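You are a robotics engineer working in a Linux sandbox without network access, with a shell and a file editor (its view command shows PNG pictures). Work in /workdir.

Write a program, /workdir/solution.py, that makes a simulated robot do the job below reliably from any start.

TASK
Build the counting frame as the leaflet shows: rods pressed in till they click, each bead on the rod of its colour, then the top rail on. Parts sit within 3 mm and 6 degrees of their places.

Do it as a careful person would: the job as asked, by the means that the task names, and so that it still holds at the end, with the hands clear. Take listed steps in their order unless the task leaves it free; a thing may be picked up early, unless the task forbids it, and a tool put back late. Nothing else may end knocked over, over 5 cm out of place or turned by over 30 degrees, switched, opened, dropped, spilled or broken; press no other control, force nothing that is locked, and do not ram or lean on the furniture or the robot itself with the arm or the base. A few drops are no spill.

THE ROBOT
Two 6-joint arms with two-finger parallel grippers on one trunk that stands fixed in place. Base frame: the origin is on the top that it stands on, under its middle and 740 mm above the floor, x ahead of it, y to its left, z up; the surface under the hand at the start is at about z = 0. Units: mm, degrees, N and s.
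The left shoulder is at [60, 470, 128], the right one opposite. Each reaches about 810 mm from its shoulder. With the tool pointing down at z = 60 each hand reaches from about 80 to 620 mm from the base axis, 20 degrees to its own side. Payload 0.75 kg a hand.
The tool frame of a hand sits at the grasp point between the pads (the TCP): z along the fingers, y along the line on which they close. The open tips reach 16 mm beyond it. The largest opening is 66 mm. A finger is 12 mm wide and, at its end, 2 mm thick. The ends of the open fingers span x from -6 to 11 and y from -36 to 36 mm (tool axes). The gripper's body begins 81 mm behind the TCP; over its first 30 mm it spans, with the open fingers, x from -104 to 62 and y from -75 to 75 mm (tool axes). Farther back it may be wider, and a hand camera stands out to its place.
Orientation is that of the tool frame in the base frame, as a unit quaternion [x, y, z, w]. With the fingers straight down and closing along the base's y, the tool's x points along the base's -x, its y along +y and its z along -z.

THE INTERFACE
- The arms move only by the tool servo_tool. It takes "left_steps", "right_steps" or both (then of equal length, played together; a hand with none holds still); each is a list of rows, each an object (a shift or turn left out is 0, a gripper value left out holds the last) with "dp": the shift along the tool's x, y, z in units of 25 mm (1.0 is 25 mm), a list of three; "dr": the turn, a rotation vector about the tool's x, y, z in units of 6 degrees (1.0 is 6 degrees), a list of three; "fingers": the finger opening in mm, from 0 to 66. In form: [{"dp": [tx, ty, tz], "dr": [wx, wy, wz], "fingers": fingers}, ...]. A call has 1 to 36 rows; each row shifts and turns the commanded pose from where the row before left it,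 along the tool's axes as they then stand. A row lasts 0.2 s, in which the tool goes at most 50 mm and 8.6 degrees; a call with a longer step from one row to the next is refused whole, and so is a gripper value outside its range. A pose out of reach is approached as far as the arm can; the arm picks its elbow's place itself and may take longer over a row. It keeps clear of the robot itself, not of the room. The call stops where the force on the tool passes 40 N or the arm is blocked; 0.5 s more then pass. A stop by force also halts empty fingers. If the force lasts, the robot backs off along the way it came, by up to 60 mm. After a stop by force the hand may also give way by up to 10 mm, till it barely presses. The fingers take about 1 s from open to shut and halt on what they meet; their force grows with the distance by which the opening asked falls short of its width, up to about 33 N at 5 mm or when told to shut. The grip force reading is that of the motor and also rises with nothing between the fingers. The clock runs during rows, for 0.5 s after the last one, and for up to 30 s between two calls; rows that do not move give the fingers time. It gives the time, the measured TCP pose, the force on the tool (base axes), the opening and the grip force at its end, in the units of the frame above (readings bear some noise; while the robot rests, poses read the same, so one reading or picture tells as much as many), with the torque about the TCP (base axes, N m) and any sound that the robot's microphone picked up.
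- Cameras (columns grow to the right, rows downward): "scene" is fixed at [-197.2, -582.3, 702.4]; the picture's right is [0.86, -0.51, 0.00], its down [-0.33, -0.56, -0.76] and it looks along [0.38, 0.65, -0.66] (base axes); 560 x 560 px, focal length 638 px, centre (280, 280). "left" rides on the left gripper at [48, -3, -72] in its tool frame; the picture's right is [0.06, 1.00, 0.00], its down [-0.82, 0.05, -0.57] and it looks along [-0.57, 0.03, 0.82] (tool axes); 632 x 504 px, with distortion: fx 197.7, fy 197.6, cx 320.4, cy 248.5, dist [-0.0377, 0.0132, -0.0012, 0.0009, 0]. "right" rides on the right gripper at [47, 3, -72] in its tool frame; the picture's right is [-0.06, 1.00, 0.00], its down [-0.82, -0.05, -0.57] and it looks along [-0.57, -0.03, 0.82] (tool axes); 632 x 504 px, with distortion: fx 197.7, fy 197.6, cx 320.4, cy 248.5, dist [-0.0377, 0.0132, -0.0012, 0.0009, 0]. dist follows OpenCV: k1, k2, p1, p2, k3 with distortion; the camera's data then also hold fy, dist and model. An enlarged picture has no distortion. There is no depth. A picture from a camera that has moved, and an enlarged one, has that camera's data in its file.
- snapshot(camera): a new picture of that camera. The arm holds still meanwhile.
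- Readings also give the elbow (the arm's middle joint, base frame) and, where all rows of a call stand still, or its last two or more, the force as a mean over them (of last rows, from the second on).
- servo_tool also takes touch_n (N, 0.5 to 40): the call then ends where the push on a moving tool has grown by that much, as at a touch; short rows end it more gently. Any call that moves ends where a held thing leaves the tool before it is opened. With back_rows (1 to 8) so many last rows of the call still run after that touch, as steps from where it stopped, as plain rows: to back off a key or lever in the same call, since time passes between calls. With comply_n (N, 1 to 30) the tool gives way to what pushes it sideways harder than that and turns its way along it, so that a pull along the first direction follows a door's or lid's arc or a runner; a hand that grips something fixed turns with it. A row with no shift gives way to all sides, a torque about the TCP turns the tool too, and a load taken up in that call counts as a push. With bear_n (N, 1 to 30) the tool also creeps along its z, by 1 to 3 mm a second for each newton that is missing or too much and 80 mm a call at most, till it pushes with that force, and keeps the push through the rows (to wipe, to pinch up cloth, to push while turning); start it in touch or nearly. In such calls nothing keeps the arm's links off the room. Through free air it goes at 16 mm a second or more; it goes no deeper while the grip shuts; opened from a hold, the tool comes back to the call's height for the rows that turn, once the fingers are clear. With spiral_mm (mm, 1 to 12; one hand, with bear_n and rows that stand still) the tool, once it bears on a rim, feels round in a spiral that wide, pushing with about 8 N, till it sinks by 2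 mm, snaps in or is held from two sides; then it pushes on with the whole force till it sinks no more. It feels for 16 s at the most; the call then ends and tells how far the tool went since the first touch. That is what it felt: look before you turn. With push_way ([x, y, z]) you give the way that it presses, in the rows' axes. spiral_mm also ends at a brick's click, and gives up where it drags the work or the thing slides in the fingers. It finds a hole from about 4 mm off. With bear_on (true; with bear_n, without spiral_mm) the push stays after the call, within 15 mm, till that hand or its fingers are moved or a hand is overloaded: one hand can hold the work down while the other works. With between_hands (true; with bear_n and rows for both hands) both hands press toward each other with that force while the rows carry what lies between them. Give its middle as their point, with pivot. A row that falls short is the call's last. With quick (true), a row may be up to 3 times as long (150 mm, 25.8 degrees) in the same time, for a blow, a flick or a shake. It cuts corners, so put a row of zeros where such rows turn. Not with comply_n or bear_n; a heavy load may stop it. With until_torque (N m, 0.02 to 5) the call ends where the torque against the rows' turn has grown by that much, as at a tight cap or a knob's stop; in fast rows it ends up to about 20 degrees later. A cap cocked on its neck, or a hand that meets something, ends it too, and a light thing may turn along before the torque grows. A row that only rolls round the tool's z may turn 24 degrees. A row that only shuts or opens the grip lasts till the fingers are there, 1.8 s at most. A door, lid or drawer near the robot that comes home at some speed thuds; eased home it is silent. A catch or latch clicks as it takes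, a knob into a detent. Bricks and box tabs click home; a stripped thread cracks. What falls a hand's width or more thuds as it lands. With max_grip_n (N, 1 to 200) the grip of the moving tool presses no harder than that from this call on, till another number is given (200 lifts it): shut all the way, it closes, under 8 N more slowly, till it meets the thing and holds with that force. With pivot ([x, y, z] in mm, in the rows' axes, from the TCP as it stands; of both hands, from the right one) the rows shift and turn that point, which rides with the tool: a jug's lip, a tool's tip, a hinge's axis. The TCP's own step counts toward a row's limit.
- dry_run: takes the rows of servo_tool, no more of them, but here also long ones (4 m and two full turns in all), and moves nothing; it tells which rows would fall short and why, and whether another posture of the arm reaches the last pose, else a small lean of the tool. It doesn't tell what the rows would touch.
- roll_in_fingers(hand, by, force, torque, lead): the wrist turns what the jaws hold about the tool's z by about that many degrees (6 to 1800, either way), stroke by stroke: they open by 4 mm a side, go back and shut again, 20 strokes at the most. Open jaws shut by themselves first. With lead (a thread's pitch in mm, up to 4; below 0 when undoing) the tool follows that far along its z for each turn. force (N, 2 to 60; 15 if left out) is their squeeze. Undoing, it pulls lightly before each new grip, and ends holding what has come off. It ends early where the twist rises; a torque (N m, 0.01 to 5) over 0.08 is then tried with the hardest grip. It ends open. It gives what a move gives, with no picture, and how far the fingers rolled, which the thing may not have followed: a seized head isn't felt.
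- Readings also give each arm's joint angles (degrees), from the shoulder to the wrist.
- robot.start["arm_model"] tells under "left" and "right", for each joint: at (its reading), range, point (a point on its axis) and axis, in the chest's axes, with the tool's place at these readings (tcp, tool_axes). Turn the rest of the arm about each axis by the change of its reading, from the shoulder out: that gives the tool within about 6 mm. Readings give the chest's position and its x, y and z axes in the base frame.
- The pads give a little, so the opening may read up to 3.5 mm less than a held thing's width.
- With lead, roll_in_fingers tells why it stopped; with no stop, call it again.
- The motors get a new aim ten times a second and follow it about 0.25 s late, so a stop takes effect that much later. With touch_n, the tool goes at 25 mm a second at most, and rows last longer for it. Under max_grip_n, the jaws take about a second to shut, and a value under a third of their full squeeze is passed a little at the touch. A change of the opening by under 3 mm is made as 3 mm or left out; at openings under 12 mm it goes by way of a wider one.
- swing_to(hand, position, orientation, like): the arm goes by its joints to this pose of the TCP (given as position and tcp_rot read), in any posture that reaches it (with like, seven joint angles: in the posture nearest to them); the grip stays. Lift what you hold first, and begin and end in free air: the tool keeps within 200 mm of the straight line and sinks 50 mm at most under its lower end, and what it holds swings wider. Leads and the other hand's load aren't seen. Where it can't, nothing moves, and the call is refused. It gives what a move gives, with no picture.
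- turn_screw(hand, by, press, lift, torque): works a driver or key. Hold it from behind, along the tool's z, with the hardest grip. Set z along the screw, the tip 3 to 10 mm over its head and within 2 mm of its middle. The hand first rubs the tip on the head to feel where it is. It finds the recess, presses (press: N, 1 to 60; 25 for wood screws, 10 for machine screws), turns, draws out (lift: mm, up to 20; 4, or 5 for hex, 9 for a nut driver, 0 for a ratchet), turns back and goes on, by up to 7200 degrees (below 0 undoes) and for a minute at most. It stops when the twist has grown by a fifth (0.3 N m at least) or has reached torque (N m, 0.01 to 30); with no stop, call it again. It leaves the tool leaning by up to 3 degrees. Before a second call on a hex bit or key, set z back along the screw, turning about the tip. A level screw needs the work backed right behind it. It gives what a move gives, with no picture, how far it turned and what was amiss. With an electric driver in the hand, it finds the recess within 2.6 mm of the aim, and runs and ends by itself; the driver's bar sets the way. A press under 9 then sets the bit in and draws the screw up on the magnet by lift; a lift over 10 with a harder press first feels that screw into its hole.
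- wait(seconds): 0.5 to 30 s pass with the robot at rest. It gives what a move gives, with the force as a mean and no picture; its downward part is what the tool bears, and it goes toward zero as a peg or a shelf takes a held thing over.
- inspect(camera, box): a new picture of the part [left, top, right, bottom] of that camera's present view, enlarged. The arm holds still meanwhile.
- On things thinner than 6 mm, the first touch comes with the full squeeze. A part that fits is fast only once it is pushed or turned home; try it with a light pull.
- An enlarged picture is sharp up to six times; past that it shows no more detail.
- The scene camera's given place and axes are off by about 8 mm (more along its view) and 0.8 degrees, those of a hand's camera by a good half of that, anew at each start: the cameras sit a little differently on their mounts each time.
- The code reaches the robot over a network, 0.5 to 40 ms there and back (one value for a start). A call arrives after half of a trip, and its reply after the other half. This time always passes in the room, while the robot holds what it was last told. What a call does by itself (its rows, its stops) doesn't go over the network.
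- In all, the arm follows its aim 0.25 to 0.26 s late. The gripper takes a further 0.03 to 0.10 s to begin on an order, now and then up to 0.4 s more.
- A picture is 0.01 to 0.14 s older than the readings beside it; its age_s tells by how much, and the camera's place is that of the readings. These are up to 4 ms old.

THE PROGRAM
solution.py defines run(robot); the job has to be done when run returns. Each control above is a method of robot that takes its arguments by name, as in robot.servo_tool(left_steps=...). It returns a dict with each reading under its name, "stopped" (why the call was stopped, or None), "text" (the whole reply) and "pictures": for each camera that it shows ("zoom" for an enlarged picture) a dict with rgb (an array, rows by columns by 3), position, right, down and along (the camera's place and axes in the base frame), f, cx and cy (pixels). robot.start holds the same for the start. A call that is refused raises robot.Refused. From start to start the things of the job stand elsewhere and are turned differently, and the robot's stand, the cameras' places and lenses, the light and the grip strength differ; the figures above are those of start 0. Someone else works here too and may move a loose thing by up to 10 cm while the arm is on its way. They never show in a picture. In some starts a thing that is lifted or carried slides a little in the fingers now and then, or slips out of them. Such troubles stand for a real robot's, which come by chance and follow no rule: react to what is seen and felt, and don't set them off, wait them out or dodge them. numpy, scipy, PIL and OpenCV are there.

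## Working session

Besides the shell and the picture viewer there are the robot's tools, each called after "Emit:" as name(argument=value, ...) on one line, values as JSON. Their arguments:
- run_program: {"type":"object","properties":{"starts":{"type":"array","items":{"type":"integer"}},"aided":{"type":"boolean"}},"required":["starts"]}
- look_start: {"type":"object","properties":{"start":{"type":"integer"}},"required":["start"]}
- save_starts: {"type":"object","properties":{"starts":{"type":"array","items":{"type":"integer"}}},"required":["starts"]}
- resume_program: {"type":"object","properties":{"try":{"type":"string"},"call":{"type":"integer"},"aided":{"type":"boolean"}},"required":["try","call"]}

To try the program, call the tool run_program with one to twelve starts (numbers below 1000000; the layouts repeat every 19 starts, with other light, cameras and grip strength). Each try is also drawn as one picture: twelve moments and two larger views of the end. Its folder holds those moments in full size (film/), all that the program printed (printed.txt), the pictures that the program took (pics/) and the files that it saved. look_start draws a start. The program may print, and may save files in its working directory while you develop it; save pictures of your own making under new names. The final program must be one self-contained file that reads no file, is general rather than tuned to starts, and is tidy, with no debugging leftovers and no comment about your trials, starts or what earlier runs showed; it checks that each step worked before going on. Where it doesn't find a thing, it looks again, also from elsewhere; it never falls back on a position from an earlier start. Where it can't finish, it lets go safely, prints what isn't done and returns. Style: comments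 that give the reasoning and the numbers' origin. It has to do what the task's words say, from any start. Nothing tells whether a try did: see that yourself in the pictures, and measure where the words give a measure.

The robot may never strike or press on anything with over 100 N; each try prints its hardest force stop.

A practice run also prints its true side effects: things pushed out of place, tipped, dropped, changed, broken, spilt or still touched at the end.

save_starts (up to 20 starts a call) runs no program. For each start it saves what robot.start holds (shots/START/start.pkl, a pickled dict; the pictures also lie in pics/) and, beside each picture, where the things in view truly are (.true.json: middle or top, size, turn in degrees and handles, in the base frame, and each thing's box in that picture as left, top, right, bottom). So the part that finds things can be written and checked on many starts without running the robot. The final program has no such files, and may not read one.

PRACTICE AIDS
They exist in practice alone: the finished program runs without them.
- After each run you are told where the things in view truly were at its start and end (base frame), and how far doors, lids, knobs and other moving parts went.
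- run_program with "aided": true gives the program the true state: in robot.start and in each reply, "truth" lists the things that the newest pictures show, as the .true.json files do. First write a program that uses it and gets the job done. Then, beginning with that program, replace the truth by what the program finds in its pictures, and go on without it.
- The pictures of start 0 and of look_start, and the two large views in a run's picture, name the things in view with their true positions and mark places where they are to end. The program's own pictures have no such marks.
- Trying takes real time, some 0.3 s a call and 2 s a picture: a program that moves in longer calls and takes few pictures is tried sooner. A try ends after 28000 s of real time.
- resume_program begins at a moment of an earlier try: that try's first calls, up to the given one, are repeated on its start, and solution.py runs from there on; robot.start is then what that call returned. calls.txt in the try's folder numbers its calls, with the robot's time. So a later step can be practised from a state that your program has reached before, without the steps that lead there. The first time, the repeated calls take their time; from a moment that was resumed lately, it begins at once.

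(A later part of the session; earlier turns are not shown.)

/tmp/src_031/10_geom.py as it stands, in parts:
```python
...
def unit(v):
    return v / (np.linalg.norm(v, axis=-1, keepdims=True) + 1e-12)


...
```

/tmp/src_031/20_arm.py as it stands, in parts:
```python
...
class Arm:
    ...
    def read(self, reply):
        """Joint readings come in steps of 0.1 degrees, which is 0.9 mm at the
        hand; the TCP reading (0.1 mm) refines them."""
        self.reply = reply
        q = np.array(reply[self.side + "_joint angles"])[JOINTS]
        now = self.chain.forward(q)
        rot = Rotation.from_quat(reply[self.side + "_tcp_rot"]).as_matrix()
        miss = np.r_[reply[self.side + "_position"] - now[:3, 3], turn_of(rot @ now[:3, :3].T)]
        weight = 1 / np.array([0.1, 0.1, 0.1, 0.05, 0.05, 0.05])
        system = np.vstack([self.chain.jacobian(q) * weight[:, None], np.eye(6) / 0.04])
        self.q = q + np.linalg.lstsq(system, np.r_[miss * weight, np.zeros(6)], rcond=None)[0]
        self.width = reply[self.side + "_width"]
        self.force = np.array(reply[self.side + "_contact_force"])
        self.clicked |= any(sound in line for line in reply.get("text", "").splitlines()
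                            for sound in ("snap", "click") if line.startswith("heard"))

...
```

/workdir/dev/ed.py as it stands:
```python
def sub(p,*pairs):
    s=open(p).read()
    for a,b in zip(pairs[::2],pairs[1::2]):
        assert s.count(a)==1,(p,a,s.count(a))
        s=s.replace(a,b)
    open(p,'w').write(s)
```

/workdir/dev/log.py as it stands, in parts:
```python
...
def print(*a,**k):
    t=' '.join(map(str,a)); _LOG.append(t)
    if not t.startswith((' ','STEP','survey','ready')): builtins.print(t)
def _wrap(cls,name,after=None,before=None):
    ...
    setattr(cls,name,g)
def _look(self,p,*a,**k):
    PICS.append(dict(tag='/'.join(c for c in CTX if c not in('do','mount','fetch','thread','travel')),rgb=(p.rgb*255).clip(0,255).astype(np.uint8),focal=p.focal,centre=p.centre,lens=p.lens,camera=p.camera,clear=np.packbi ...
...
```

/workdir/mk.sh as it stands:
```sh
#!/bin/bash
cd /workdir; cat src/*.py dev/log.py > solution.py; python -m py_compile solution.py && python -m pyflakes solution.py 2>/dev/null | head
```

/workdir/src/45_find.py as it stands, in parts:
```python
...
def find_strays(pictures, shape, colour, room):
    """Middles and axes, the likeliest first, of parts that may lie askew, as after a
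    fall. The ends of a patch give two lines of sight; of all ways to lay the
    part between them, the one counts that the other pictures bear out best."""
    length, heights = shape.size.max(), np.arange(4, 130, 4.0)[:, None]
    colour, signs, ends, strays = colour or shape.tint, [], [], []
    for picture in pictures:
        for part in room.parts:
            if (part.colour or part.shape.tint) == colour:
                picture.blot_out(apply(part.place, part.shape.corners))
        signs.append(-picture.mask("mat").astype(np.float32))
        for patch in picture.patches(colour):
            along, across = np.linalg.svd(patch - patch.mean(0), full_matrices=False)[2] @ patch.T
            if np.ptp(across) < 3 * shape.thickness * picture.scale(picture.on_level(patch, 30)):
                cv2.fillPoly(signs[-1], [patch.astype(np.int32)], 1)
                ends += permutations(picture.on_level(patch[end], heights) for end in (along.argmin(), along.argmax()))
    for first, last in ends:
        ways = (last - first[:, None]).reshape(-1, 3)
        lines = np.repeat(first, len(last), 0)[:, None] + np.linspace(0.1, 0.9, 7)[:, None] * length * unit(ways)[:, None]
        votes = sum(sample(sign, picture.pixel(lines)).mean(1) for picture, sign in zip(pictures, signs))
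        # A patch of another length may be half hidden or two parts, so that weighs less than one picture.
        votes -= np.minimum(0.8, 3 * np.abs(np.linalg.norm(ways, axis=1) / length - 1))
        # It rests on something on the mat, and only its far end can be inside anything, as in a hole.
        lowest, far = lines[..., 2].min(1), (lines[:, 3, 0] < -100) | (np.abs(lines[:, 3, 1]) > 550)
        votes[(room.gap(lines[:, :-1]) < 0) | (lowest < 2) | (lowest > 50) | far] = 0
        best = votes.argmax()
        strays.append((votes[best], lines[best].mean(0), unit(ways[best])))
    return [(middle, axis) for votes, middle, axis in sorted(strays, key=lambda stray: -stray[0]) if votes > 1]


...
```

Emit:
run_program(starts=[2,5,13])

```text
start 2: the program ran to its end; ended at 1062 s after 1049 calls; force stops 0; side effects: none; picture: runs/036_start2/film.png
truly, at the start (base frame, mm): counting frame base middle [410.0, 34.0, 14.0], turned 24.0 degrees; top rail middle [337.0, 326.0, 7.0], turned 137.0 degrees; bead middle [257.0, -207.0, 12.0], turned -61.0 degrees; bead middle [282.0, -258.0, 12.0], turned -61.0 degrees; bead middle [309.0, -306.0, 12.0], turned -61.0 degrees; bead middle [303.0, -179.0, 12.0], turned -61.0 degrees; bead middle [335.0, -226.0, 12.0], turned -61.0 degrees; bead middle [361.0, -282.0, 12.0], turned -61.0 degrees; bead middle [359.0, -149.0, 12.0], turned -61.0 degrees; bead middle [387.0, -202.0, 12.0], turned -61.0 degrees; bead middle [412.0, -252.0, 12.0], turned -61.0 degrees; rod middle [536.0, 359.0, 69.0], turned -94.0 degrees; rod middle [533.0, 309.0, 69.0], turned -94.0 degrees; rod middle [529.0, 259.0, 69.0], turned -94.0 degrees; bead tray middle [333.0, -229.0, 6.0], turned -61.0 degrees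; rod block middle [533.0, 309.0, 14.0], turned -94.0 degrees
truly, at the end (base frame, mm): counting frame base middle [414.0, 33.0, 14.0], turned 23.0 degrees; top rail middle [415.0, 34.0, 123.0], turned -157.0 degrees; bead middle [472.0, 58.0, 81.0], turned -36.0 degrees; bead middle [358.0, 9.0, 36.0], turned -36.0 degrees; bead middle [415.0, 33.0, 36.0], turned 98.0 degrees; bead middle [357.0, 9.0, 51.0], turned -96.0 degrees; bead middle [471.0, 58.0, 51.0], turned -81.0 degrees; bead middle [471.0, 58.0, 66.0], turned -96.0 degrees; bead middle [414.0, 33.0, 51.0], turned -112.0 degrees; bead middle [471.0, 58.0, 36.0], turned -36.0 degrees; bead middle [357.0, 9.0, 66.0], turned -6.0 degrees; rod middle [414.0, 33.0, 70.0], turned -60.0 degrees; rod middle [471.0, 58.0, 70.0], turned -128.0 degrees; rod middle [357.0, 9.0, 70.0], turned -83.0 degrees; bead tray middle [334.0, -229.0, 6.0], turned -61.0 degrees; rod block middle [530.0, 310.0, 14.0], turned -93.0 degrees
DROP rod [522. 345. 150.]
Looking again: the rod slipped out of the fingers.
Looking again: the top rail slipped out of the fingers.
DROP 112 top rail [419.  44. 135.]
Looking again: the top rail slipped out of the fingers.
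The counting frame is built.

start 5: the program ran to its end; ended at 1051 s after 1041 calls; force stops 0; side effects: none; picture: runs/036_start5/film.png
truly, at the start (base frame, mm): counting frame base middle [244.0, 7.0, 14.0], turned -163.0 degrees; top rail middle [316.0, 139.0, 7.0], turned -162.0 degrees; bead middle [206.0, -164.0, 12.0], turned -124.0 degrees; bead middle [172.0, -209.0, 12.0], turned -124.0 degrees; bead middle [142.0, -255.0, 12.0], turned -124.0 degrees; bead middle [252.0, -192.0, 12.0], turned -124.0 degrees; bead middle [225.0, -241.0, 12.0], turned -124.0 degrees; bead middle [187.0, -290.0, 12.0], turned -124.0 degrees; bead middle [304.0, -227.0, 12.0], turned -124.0 degrees; bead middle [270.0, -277.0, 12.0], turned -124.0 degrees; bead middle [238.0, -322.0, 12.0], turned -124.0 degrees; rod middle [391.0, 347.0, 69.0], turned -120.0 degrees; rod middle [366.0, 304.0, 69.0], turned -120.0 degrees; rod middle [341.0, 261.0, 69.0], turned -120.0 degrees; bead tray middle [221.0, -242.0, 6.0], turned -124.0 degrees; leaflet middle [617.0, 59.0, 133.0], turned -88.0 degrees
truly, at the end (base frame, mm): counting frame base middle [245.0, 7.0, 14.0], turned -164.0 degrees; top rail middle [245.0, 7.0, 123.0], turned -164.0 degrees; bead middle [186.0, -11.0, 81.0], turned -121.0 degrees; bead middle [305.0, 24.0, 51.0], turned 163.0 degrees; bead middle [245.0, 6.0, 36.0], turned -150.0 degrees; bead middle [304.0, 24.0, 36.0], turned -138.0 degrees; bead middle [186.0, -11.0, 51.0], turned 180.0 degrees; bead middle [186.0, -11.0, 36.0], turned -137.0 degrees; bead middle [245.0, 6.0, 51.0], turned -90.0 degrees; bead middle [186.0, -11.0, 66.0], turned -17.0 degrees; bead middle [305.0, 24.0, 66.0], turned -107.0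 degrees; rod middle [186.0, -11.0, 70.0], turned 10.0 degrees; rod middle [245.0, 7.0, 70.0], turned -163.0 degrees; rod middle [305.0, 24.0, 70.0], turned -71.0 degrees; rod block middle [363.0, 305.0, 14.0], turned -120.0 degrees; bead tray middle [221.0, -242.0, 6.0], turned -124.0 degrees
DROP rod [278.  28. 154.]
Looking again: the rod slipped out of the fingers.
Looking again: no rod at the yellow dot is to be found.
Looking again: the top rail isn't where it was.
DROP 112 top rail [257.  11. 135.]
Looking again: the top rail slipped out of the fingers.
The counting frame is built.

start 13: the program ran to its end; ended at 762 s after 795 calls; force stops 0; side effects: none; picture: runs/036_start13/film.png
truly, at the start (base frame, mm): counting frame base middle [335.0, 45.0, 14.0], turned 167.0 degrees; top rail middle [227.0, 288.0, 7.0], turned 132.0 degrees; bead middle [153.0, -239.0, 12.0], turned -63.0 degrees; bead middle [176.0, -290.0, 12.0], turned -63.0 degrees; bead middle [202.0, -339.0, 12.0], turned -63.0 degrees; bead middle [199.0, -212.0, 12.0], turned -63.0 degrees; bead middle [230.0, -259.0, 12.0], turned -63.0 degrees; bead middle [254.0, -316.0, 12.0], turned -63.0 degrees; bead middle [255.0, -183.0, 12.0], turned -63.0 degrees; bead middle [283.0, -237.0, 12.0], turned -63.0 degrees; bead middle [306.0, -287.0, 12.0], turned -63.0 degrees; rod middle [412.0, 335.0, 69.0], turned -73.0 degrees; rod middle [426.0, 287.0, 69.0], turned -73.0 degrees; rod middle [441.0, 239.0, 69.0], turned -73.0 degrees; leaflet middle [619.0, -71.0, 133.0], turned -87.0 degrees; rod block middle [426.0, 287.0, 14.0], turned -73.0 degrees
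truly, at the end (base frame, mm): counting frame base middle [337.0, 47.0, 14.0], turned 167.0 degrees; top rail middle [337.0, 47.0, 123.0], turned 167.0 degrees; bead middle [276.0, 60.0, 81.0], turned -45.0 degrees; bead middle [397.0, 33.0, 51.0], turned 179.0 degrees; bead middle [337.0, 47.0, 36.0], turned 123.0 degrees; bead middle [397.0, 34.0, 36.0], turned 119.0 degrees; bead middle [277.0, 60.0, 51.0], turned -103.0 degrees; bead middle [276.0, 61.0, 66.0], turned 75.0 degrees; bead middle [337.0, 46.0, 51.0], turned -166.0 degrees; bead middle [276.0, 61.0, 36.0], turned -62.0 degrees; bead middle [397.0, 33.0, 66.0], turned -1.0 degrees; rod middle [397.0, 33.0, 70.0], turned -100.0 degrees; rod middle [276.0, 61.0, 70.0], turned -85.0 degrees; rod middle [337.0, 47.0, 70.0], turned -64.0 degrees; rod block middle [425.0, 288.0, 14.0], turned -73.0 degrees; bead tray middle [228.0, -263.0, 6.0], turned -63.0 degrees
DROP rod [439. 242. 153.]
Looking again: the rod slipped out of the fingers.
DROP 112 top rail [337.  48. 134.]
Looking again: the top rail slipped out of the fingers.
The counting frame is built.
```

```bash
cd /workdir && grep -n -B12 -A25 "Looking again: the top rail slipped" runs/036_start2/log.txt | cut -c1-260 | head -120
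```

```text
145-   [129] locate yellow bead: sup 1.00 d [-0.96  1.33  1.25] [-0.08  0.24 -0.  ]
146-   trim True [ 0.35  0.59 -0.37] [0.28 0.13 0.02]
147-   [130] locate base: n 1 d [-0.07  0.18  0.  ] 0.01
148-   [131] grip: sup 0.92 d [-0.87  0.15 -2.91] [-0.27  1.74  0.  ] tip [-1.1   0.12 -2.91] w 32.1 g 24.4
149-   trim True [0.1  0.43 0.21] [ 0.29 -0.02 -0.1 ]
150-   lower -1.9 click False F [-17.7  15.4  -6.8] lat/z/Fz/est: 0.4/22/3/1 1.5/14/-6/-2 1.3/11/-1/-2 0.6/11/5/1 0.4/4/-3/-1 0.5/-2/-7/-3 tilt [ 0.4   0.09 -0.12]
151-   [132] locate base: n 1 d [ 0.03 -0.29  0.  ] -0.26
152-STEP top rail t 865.6
153-  pick top rail left lean 10 at [333.69 334.52   0.  ] [ 27.  11. 120.   2.  58. -10.]
154-   [135] locate top rail: sup 1.00 d [0.57 0.56 0.98] [-0.    0.07  0.04]
155-   trim True [ 0.13 -0.34  0.37] [0.33 0.5  0.08]
156-   !! send ['do', 'mount', 'thread', 'aim', 'travel', 'follow'] False stopped in row 8 (left hand): the held thing left the tool; the commanded pose is now the measured one ['heard: thud'] t 881.1 [352.16 307.39 174.3 ]
157:Looking again: the top rail slipped out of the fingers.
158-survey: [('base', [419.0, 44.0, 0.0]), ('rod block', [527.0, 323.0, 0.0]), ('top rail', [309.0, 298.0, 0.0])]
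159-STEP top rail t 903.8
160-  pick top rail left lean 10 at [308.93 298.36   0.  ] [ 35.  -1. 136.   4.  34.   8.]
161-   [143] locate top rail: sup 0.86 d [ 0.39 -0.03  0.69] [-0.    0.07  0.09]
162-   trim True [-0.46 -0.27 -0.24] [ 0.18  0.5  -0.12]
163-   [144] locate base: n 1 d [0.44 0.55 0.  ] 0.17
164-   [145] grip: sup 0.83 d [0.43 0.19 1.11] [-0.05 -0.87  0.16] tip [0.53 0.18 1.11] w 25.4 g 23.4
165-   trim True [-0.27 -0.32  0.24] [0.08 0.12 0.13]
166-DROP 112 top rail [419.  44. 135.]
167:Looking again: the top rail slipped out of the fingers.
168-   [160] locate base: n 1 d [ 0.2  -0.25  0.  ] 0.04
169-   [161] locate top rail: sup 0.73 d [ 1.44 -0.4   0.68] [ 0.03 -0.02 -0.11]
170-   seat top rail True
171-survey: [('base', [420.0, 44.0, 0.0]), ('rod block', [527.0, 323.0, 0.0])]
172-STEP top rail t 1046.4
173-   [162] locate base: n 1 d [ 0.33 -0.3   0.  ] -0.02
174-   [164] locate top rail: sup 1.00 d [0.68 0.84 0.75] [ 0.02  0.02 -0.07]
175-The counting frame is built.
```

```bash
cd /workdir && sed -n 1,75p runs/036_start5/log.txt | cut -c1-330; grep -n -B6 -A25 "top rail isn't" runs/036_start5/log.txt | cut -c1-260 | head -70
```

```text
ready [[0.0, 0.0, -0.0, -2.9, -1.8, -3.6], [0.9, -0.5, 0.1, -0.7, 0.5, 2.8]] [256.53  11.6 ] -162.72050585231108
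survey: [('base', [257.0, 11.0, 0.0]), ('rod block', [374.0, 310.0, 0.0]), ('top rail', [327.0, 144.0, 0.0]), ('rod', [350.0, 267.0, 7.0]), ('rod', [374.0, 310.0, 7.0]), ('rod', [399.0, 354.0, 7.0]), ('red bead', [187.0, -205.0, 4.0]), ('red bead', [267.0, -187.0, 4.0]), ('red bead', [255.0, -317.0, 4.0]), ('blue bead', [158.0, 
STEP rod at the red dot t 117.3
  pick rod left lean 0 at [350.08 266.71   7.  ] [ 35.   4. 110.   3.  68. -66.]
   [24] locate rod: sup 1.00 d [-0.38 -0.25  0.14] [ 0.04 -0.16  0.  ]
   trim True [ 0.75  0.24 -0.25] [ 0.63  0.41 -0.31]
   [26] locate base: n 1 d [ 0.17 -0.14  0.  ] 0.03
   [27] grip: sup 0.92 d [ 0.37 -0.19  1.19] [ 0.47 -0.52 -0.  ] tip [1.12 0.48 1.19] w 8.7 g 22.8
   trim True [-0.58  0.03  0.92] [0.3  0.13 0.22]
   lower -1.3 click False F [-5.1  9.9 -1. ] lat/z/Fz/est: 1.0/21/-1/0 0.6/19/3/1 0.9/14/-2/-1 1.4/10/-3/-2 1.5/8/-2/-1 0.6/7/3/-0 0.5/4/-1/-0 tilt [ 0.11 -0.02  0.3 ]
   !! send ['do', 'mount', 'lower'] True None ['heard: snap'] t 168.7 [316.31  29.88  99.71]
   lower 4.9 click True F [-2.8  4.3 15.4] lat/z/Fz/est: 0.3/1/1/1 0.1/1/5/3 0.4/1/3/6 0.5/1/15/9 1.2/1/17/12 0.7/-0/15/14 tilt [0.41 0.04 0.21]
   [28] locate base: n 1 d [0.18 0.34 0.  ] -0.33
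   [29] locate rod: sup 1.00 d [-0.02  0.11  0.12] [ 0.13 -0.1   0.  ]
STEP rod at the blue dot t 172.8
  pick rod left lean 0 at [398.57 354.17   7.  ] [ 19.   5. 109.   3.  68.  67.]
   [30] locate rod: sup 0.93 d [-0.46  0.31  0.07] [-0.03  0.09  0.  ]
   trim True [0.9  0.16 0.5 ] [ 0.11  0.25 -0.01]
DROP rod [278.  28. 154.]
   !! send ['do', 'mount', 'thread'] True None ['heard: thud'] t 191.2 [277.75  27.03 246.96]
Looking again: the rod slipped out of the fingers.
   [45] locate base: n 1 d [ 0.34 -0.34  0.  ] 0.03
   [49] locate rod: NONE
   seat rod at the blue dot False
   [50] askew rod [-97. 123.  78.] [0.47 0.35 0.81] None
   [51] askew rod [-97. 123.  78.] [0.47 0.35 0.81] None
   [52] askew rod [-97. 123.  78.] [0.47 0.35 0.81] None
survey: [('base', [256.0, 11.0, 0.0]), ('rod block', [373.0, 311.0, 0.0]), ('top rail', [327.0, 144.0, 0.0]), ('rod', [373.0, 311.0, 7.0]), ('red bead', [186.0, -205.0, 5.0]), ('red bead', [267.0, -187.0, 4.0]), ('red bead', [254.0, -318.0, 4.0]), ('blue bead', [157.0, -252.0, 4.0]), ('blue bead', [320.0, -222.0, 4.0]), ('yellow
STEP rod at the blue dot t 340.1
  pick rod left lean 0 at [372.75 311.2    7.  ] [ 27.   3. 111.   3.  67.   0.]
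   [53] locate rod: sup 0.95 d [ 0.07 -0.36  0.11] [-0.11 -0.13  0.  ]
   trim True [ 0.42 -0.55 -0.17] [0.34 0.55 0.08]
   [55] locate base: n 1 d [-0.17  0.12  0.  ] -0.03
   [56] grip: sup 0.90 d [-0.64 -0.2  -0.43] [ 0.05 -0.5  -0.  ] tip [ 0.08 -0.14 -0.42] w 8.7 g 22.9
   trim True [-0.15 -0.05 -0.67] [ 0.19 -0.02  0.06]
   lower -1.3 click False F [-5.6 14.6 -3. ] lat/z/Fz/est: 0.3/22/5/2 0.5/17/2/0 1.3/13/-0/-0 0.7/13/4/2 0.2/8/0/0 1.3/4/-3/-2 tilt [ 0.16 -0.08  0.01]
   !! send ['do', 'mount', 'lower'] True None ['heard: snap'] t 380.1 [257.14   9.83 101.19]
   lower 4.8 click True F [ 4.3 -8.4 19.6] lat/z/Fz/est: 0.6/1/4/0 0.9/1/6/3 0.9/1/8/6 1.1/1/12/9 1.6/1/18/12 0.7/-0/20/14 tilt [ 0.07 -0.16  0.08]
   [57] locate base: n 1 d [ 0.11 -0.19  0.  ] -0.01
   [58] locate rod: sup 1.00 d [0.05 0.07 0.22] [ 0.11 -0.13 -0.  ]
STEP rod at the yellow dot t 384.5
Looking again: no rod at the yellow dot is to be found.
   [73] locate base: n 1 d [ 0.2  -0.21  0.  ] 0.03
   [77] locate rod: NONE
   seat rod at the yellow dot False
   [78] askew rod [ 327. -152.    8.] [ 0.97 -0.24  0.  ] (np.float64(0.99), array([ 327.8, -153.7,    3.8]), array([ 0.98, -0.22,  0.03]))
survey: [('base', [257.0, 11.0, 0.0]), ('rod block', [372.0, 312.0, 0.0]), ('top rail', [327.0, 144.0, 0.0]), ('red bead', [267.0, -187.0, 4.0]), ('red bead', [254.0, -318.0, 4.0]), ('red bead', [187.0, -205.0, 5.0]), ('blue bead', [157.0, -252.0, 4.0]), ('blue bead', [320.0, -222.0, 4.0]), ('yellow bead', [285.0, -272.0, 3.0]),
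STEP rod at the yellow dot t 506.5
  pick rod right lean 40 at [ 267.26 -140.35    1.86] [  32.   43.   79.   33.   95. -145.]
   [80] locate rod: sup 0.87 d [ 1.91 -1.83  0.01] [-0.78 -0.91  0.  ]
   trim True [-0.89 -0.2   0.06] [-0.66 -0.11  0.3 ]
   [82] locate base: n 1 d [-0.35  0.25  0.  ] 0.01
   [83] grip: sup 0.95 d [ 0.71 -0.14  0.93] [-0.44 -1.28 -0.  ] tip [ 2.54 -0.78  0.95] w 8.7 g 23.0
   trim True [-0.71 -0.11 -0.52] [-0.6  -0.86 -0.04]
   lower -0.0 click False F [-0.7 -3.1  4. ] lat/z/Fz/est: 0.9/20/1/0 0.3/18/6/1 0.6/14/2/-1 0.6/11/1/-2 0.5/11/3/1 1.2/6/0/-1 1.0/5/4/0 tilt [-0.16 -1.65  0.68]
   !! send ['do', 'mount', 'lower'] True None ['heard: snap'] t 559.1 [202.85 -16.7   98.24]
   lower 5.6 click True F [ 0.8 -0.6 16.1] lat/z/Fz/est: 0.6/3/4/0 0.9/2/4/2 1.5/2/8/5 1.7/2/10/7 1.3/2/12/10 1.3/2/15/13 1.2/1/16/15 tilt [-0.2  -1.67  0.52]
   [84] locate base: n 1 d [ 0.15 -0.03  0.  ] -0.06
   [85] locate rod: sup 1.00 d [-0.04  0.02  0.16] [ 0.02  0.05 -0.  ]
STEP red bead at the red dot t 563.3
  pick red bead right lean 0 at [ 266.54 -187.01    3.74] [ 56.   9. 121.   0.  49.  -6.]
   [87] locate red bead: sup 1.00 d [-0.25  0.04  0.98] [-0.04  0.3   0.  ]
   trim True [ 0.21 -0.37  0.07] [-0.08  0.33 -0.05]
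   [88] locate base: n 1 d [-0.26 -0.23  0.  ] 0.06
   [89] grip: sup 0.78 d [ 0.13 -0.17  0.24] [ 0.01 -0.44 -0.  ] tip [ 0.19 -0.16  0.24] w 33.1 g 22.9
   trim True [-0.32 -0.11 -0.55] [-0.26 -0.18 -0.2 ]
   lower -2.1 click False F [ -9.9 -20.4  -4. ] lat/z/Fz/est: 1.1/18/4/2 0.6/11/3/5 1.5/3/2/0 1.3/-2/-4/-1 tilt [ 0.1  -0.55 -0.2 ]
   [90] locate base: n 1 d [-0.12  0.34  0.  ] -0.2
STEP red bead at the red dot t 596.8
  pick red bead right lean 0 at [ 186.6  -205.19    4.55] [ 67.   1. 132.   0.  46. -54.]
   [93] locate red bead: sup 1.00 d [-0.28 -0.32  0.5 ] [ 0.16  0.35 -0.  ]
   trim True [-0.15  0.61  0.3 ] [-0.47  0.27  0.11]
   [94] locate base: n 1 d [ 0.24 -0.32  0.  ] 0.0
   [95] grip: sup 0.81 d [-0.62 -0.16 -0.13] [-0.23 -0.51  0.  ] tip [-0.55 -0.19 -0.13] w 33.1 g 22.8
   trim True [-0.05  0.46 -0.01] [-0.3   0.1  -0.05]
138-   trim True [ 0.29 -0.4   1.13] [-0.11  0.06 -0.03]
139-   lower 0.0 click False F [-2.2 -6.2 -0.9] lat/z/Fz/est: 0.9/23/-2/0 0.9/22/3/1 0.2/20/4/2 0.4/16/1/1 0.4/14/-0/1 0.8/11/-0/1 0.7/8/0/0 0.4/8/4/3 0.8/4/3/2 1.0/0/-1/0 tilt [-0.24  0.08  0.02]
140-   [138] locate base: n 1 d [-0.09 -0.23  0.  ] 0.06
141-STEP top rail t 858.5
142-  pick top rail left lean 0 at [326.98 144.22   0.  ] [ 51.  22. 101.   3.  59.  73.]
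143-   [144] locate top rail: NONE
144:Looking again: the top rail isn't where it was.
145-survey: [('base', [257.0, 11.0, 0.0]), ('rod block', [372.0, 312.0, 0.0]), ('top rail', [418.0, 157.0, 0.0])]
146-STEP top rail t 906.1
147-  pick top rail left lean 0 at [418.43 156.97   0.  ] [41. 31. 85.  3. 65. 62.]
148-   [152] locate top rail: sup 0.92 d [-0.55 -0.56 -0.27] [-0.03 -0.02 -0.08]
149-   trim True [ 0.57  0.47 -0.35] [ 0.18  0.26 -0.27]
150-   [153] locate base: n 1 d [0.03 0.37 0.  ] 0.07
151-   [154] grip: sup 0.80 d [-0.78 -0.06  1.13] [-0.19 -0.24  0.29] tip [-0.75 -0.09  1.13] w 25.5 g 23.0
152-   trim True [0.22 0.61 0.13] [ 0.57  0.33 -0.36]
153-DROP 112 top rail [257.  11. 135.]
154-Looking again: the top rail slipped out of the fingers.
155-   [169] locate base: n 1 d [-0.11  0.19  0.  ] -0.12
156-   [170] locate top rail: sup 0.85 d [-0.5   0.14  0.22] [ 0.01  0.04 -0.45]
157-   seat top rail True
158-survey: [('base', [258.0, 11.0, 0.0]), ('rod block', [372.0, 312.0, 0.0])]
159-STEP top rail t 1042.8
160-   [171] locate base: n 1 d [ 0.2 -0.2  0. ] 0.03
161-   [172] locate top rail: sup 0.89 d [-0.72  0.21  0.26] [-0.   -0.01 -0.47]
162-The counting frame is built.
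```

```bash
cd /workdir && cp -r src /tmp/src_036 && awk 'length>120{print FILENAME":"FNR": "length}' src/*.py; cat src/*.py > /tmp/all.py; python - <<'E'
import ast,re
src=open('/tmp/all.py').read(); t=ast.parse(src)
names=set()
for n in ast.walk(t):
    if isinstance(n,(ast.FunctionDef,ast.ClassDef)): names.add(n.name)
    if isinstance(n,ast.Attribute) and isinstance(n.ctx,ast.Store): names.add(n.attr)
    if isinstance(n,ast.Name) and isinstance(n.ctx,ast.Store): names.add(n.id)
    if isinstance(n,ast.alias): names.add(n.asname or n.name)
    if isinstance(n,ast.arg): names.add(n.arg)
loads={}
for n in ast.walk(t):
    if isinstance(n,ast.Attribute) and isinstance(n.ctx,ast.Load): loads[n.attr]=1
    if isinstance(n,ast.Name) and isinstance(n.ctx,ast.Load): loads[n.id]=1
print([n for n in names if n not in loads])
# unused locals per function
for f in ast.walk(t):
    if isinstance(f,ast.FunctionDef):
        st={n.id for n in ast.walk(f) if isinstance(n,ast.Name) and isinstance(n.ctx,ast.Store)}|{a.arg for a in f.args.args}
        ld={n.id for n in ast.walk(f) if isinstance(n,ast.Name) and isinstance(n.ctx,ast.Load)}
        u=st-ld-{'_','self'}
        if u: print(f.name,u)
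E
head -30 /tmp/all.py; ls src
```

```text
src/45_find.py:83: 122
['_', '__str__', 'run']
outline {'eye'}
attitudes {'axis'}
from contextlib import contextmanager
from itertools import islice, permutations, product

import cv2
import numpy as np
from scipy.ndimage import gaussian_filter1d
from scipy.optimize import least_squares
from scipy.spatial.transform import Rotation

# ------------------------------------------------------------------ geometry
# Lengths are in mm and angles in degrees; a pose is a 4 x 4 matrix.

UP = np.array([0.0, 0.0, 1.0])


def pose(rot=None, pos=(0, 0, 0)):
    rot = np.eye(3) if rot is None else np.asarray(rot)
    pos = np.asarray(pos, float)
    out = np.zeros(np.broadcast_shapes(rot.shape[:-2], pos.shape[:-1]) + (4, 4))
    out[..., :3, :3], out[..., :3, 3], out[..., 3, 3] = rot, pos, 1
    return out


def inv(m):
    return np.linalg.inv(m)


def apply(m, points):
    return np.asarray(points, float) @ m[:3, :3].T + m[:3, 3]

10_geom.py
20_arm.py
30_vision.py
40_parts.py
45_find.py
50_room.py
60_hand.py
70_calibrate.py
75_plan.py
80_job.py
```

```bash
cd /workdir && export PYTHONPATH=dev:$PYTHONPATH && grep -n "\.reply\|\.force\b" src/*.py; python - <<'E'
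from ed import sub
sub('src/20_arm.py','''        self.reply = reply
''','')
sub('src/20_arm.py','''        self.force = np.array(reply[self.side + "_contact_force"])
''','')
sub('src/45_find.py','''        lines = np.repeat(first, len(last), 0)[:, None] + np.linspace(0.1, 0.9, 7)[:, None] * length * unit(ways)[:, None]
''','''        stations = np.linspace(0.1, 0.9, 7)[:, None] * length
        lines = np.repeat(first, len(last), 0)[:, None] + stations * unit(ways)[:, None]
''')
sub('src/10_geom.py','''from contextlib import contextmanager
''','''"""Build the counting frame as its leaflet shows: three rods into the base, three
red, two blue and four yellow beads onto them, then the top rail.

Rods, beads and rail have about half a mm of play, while the fingertips lie
several mm from where they are read. So each arm is first calibrated against the
base, with its own camera. For every part the hand then looks at it, takes it,
looks at the base and at the part in its fingers, lowers it by feel and looks at
the result. When a step goes wrong, the table is surveyed anew and the step is
tried again.
"""

from contextlib import contextmanager
''')
sub('dev/log.py','''def _look(self,p,*a,**k):''','''def _rd(self,r,reply): self.reply=reply; self.force=np.array(reply[self.side+'_contact_force'])
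_wrap(Arm,'read',_rd)
def _look(self,p,*a,**k):''')
E
./mk.sh; grep -n "\.reply\|\.force\b" src/*.py; python -m py_compile solution.py && echo ok
```

```text
src/20_arm.py:101:        self.reply = reply
src/20_arm.py:110:        self.force = np.array(reply[self.side + "_contact_force"])
ok
```

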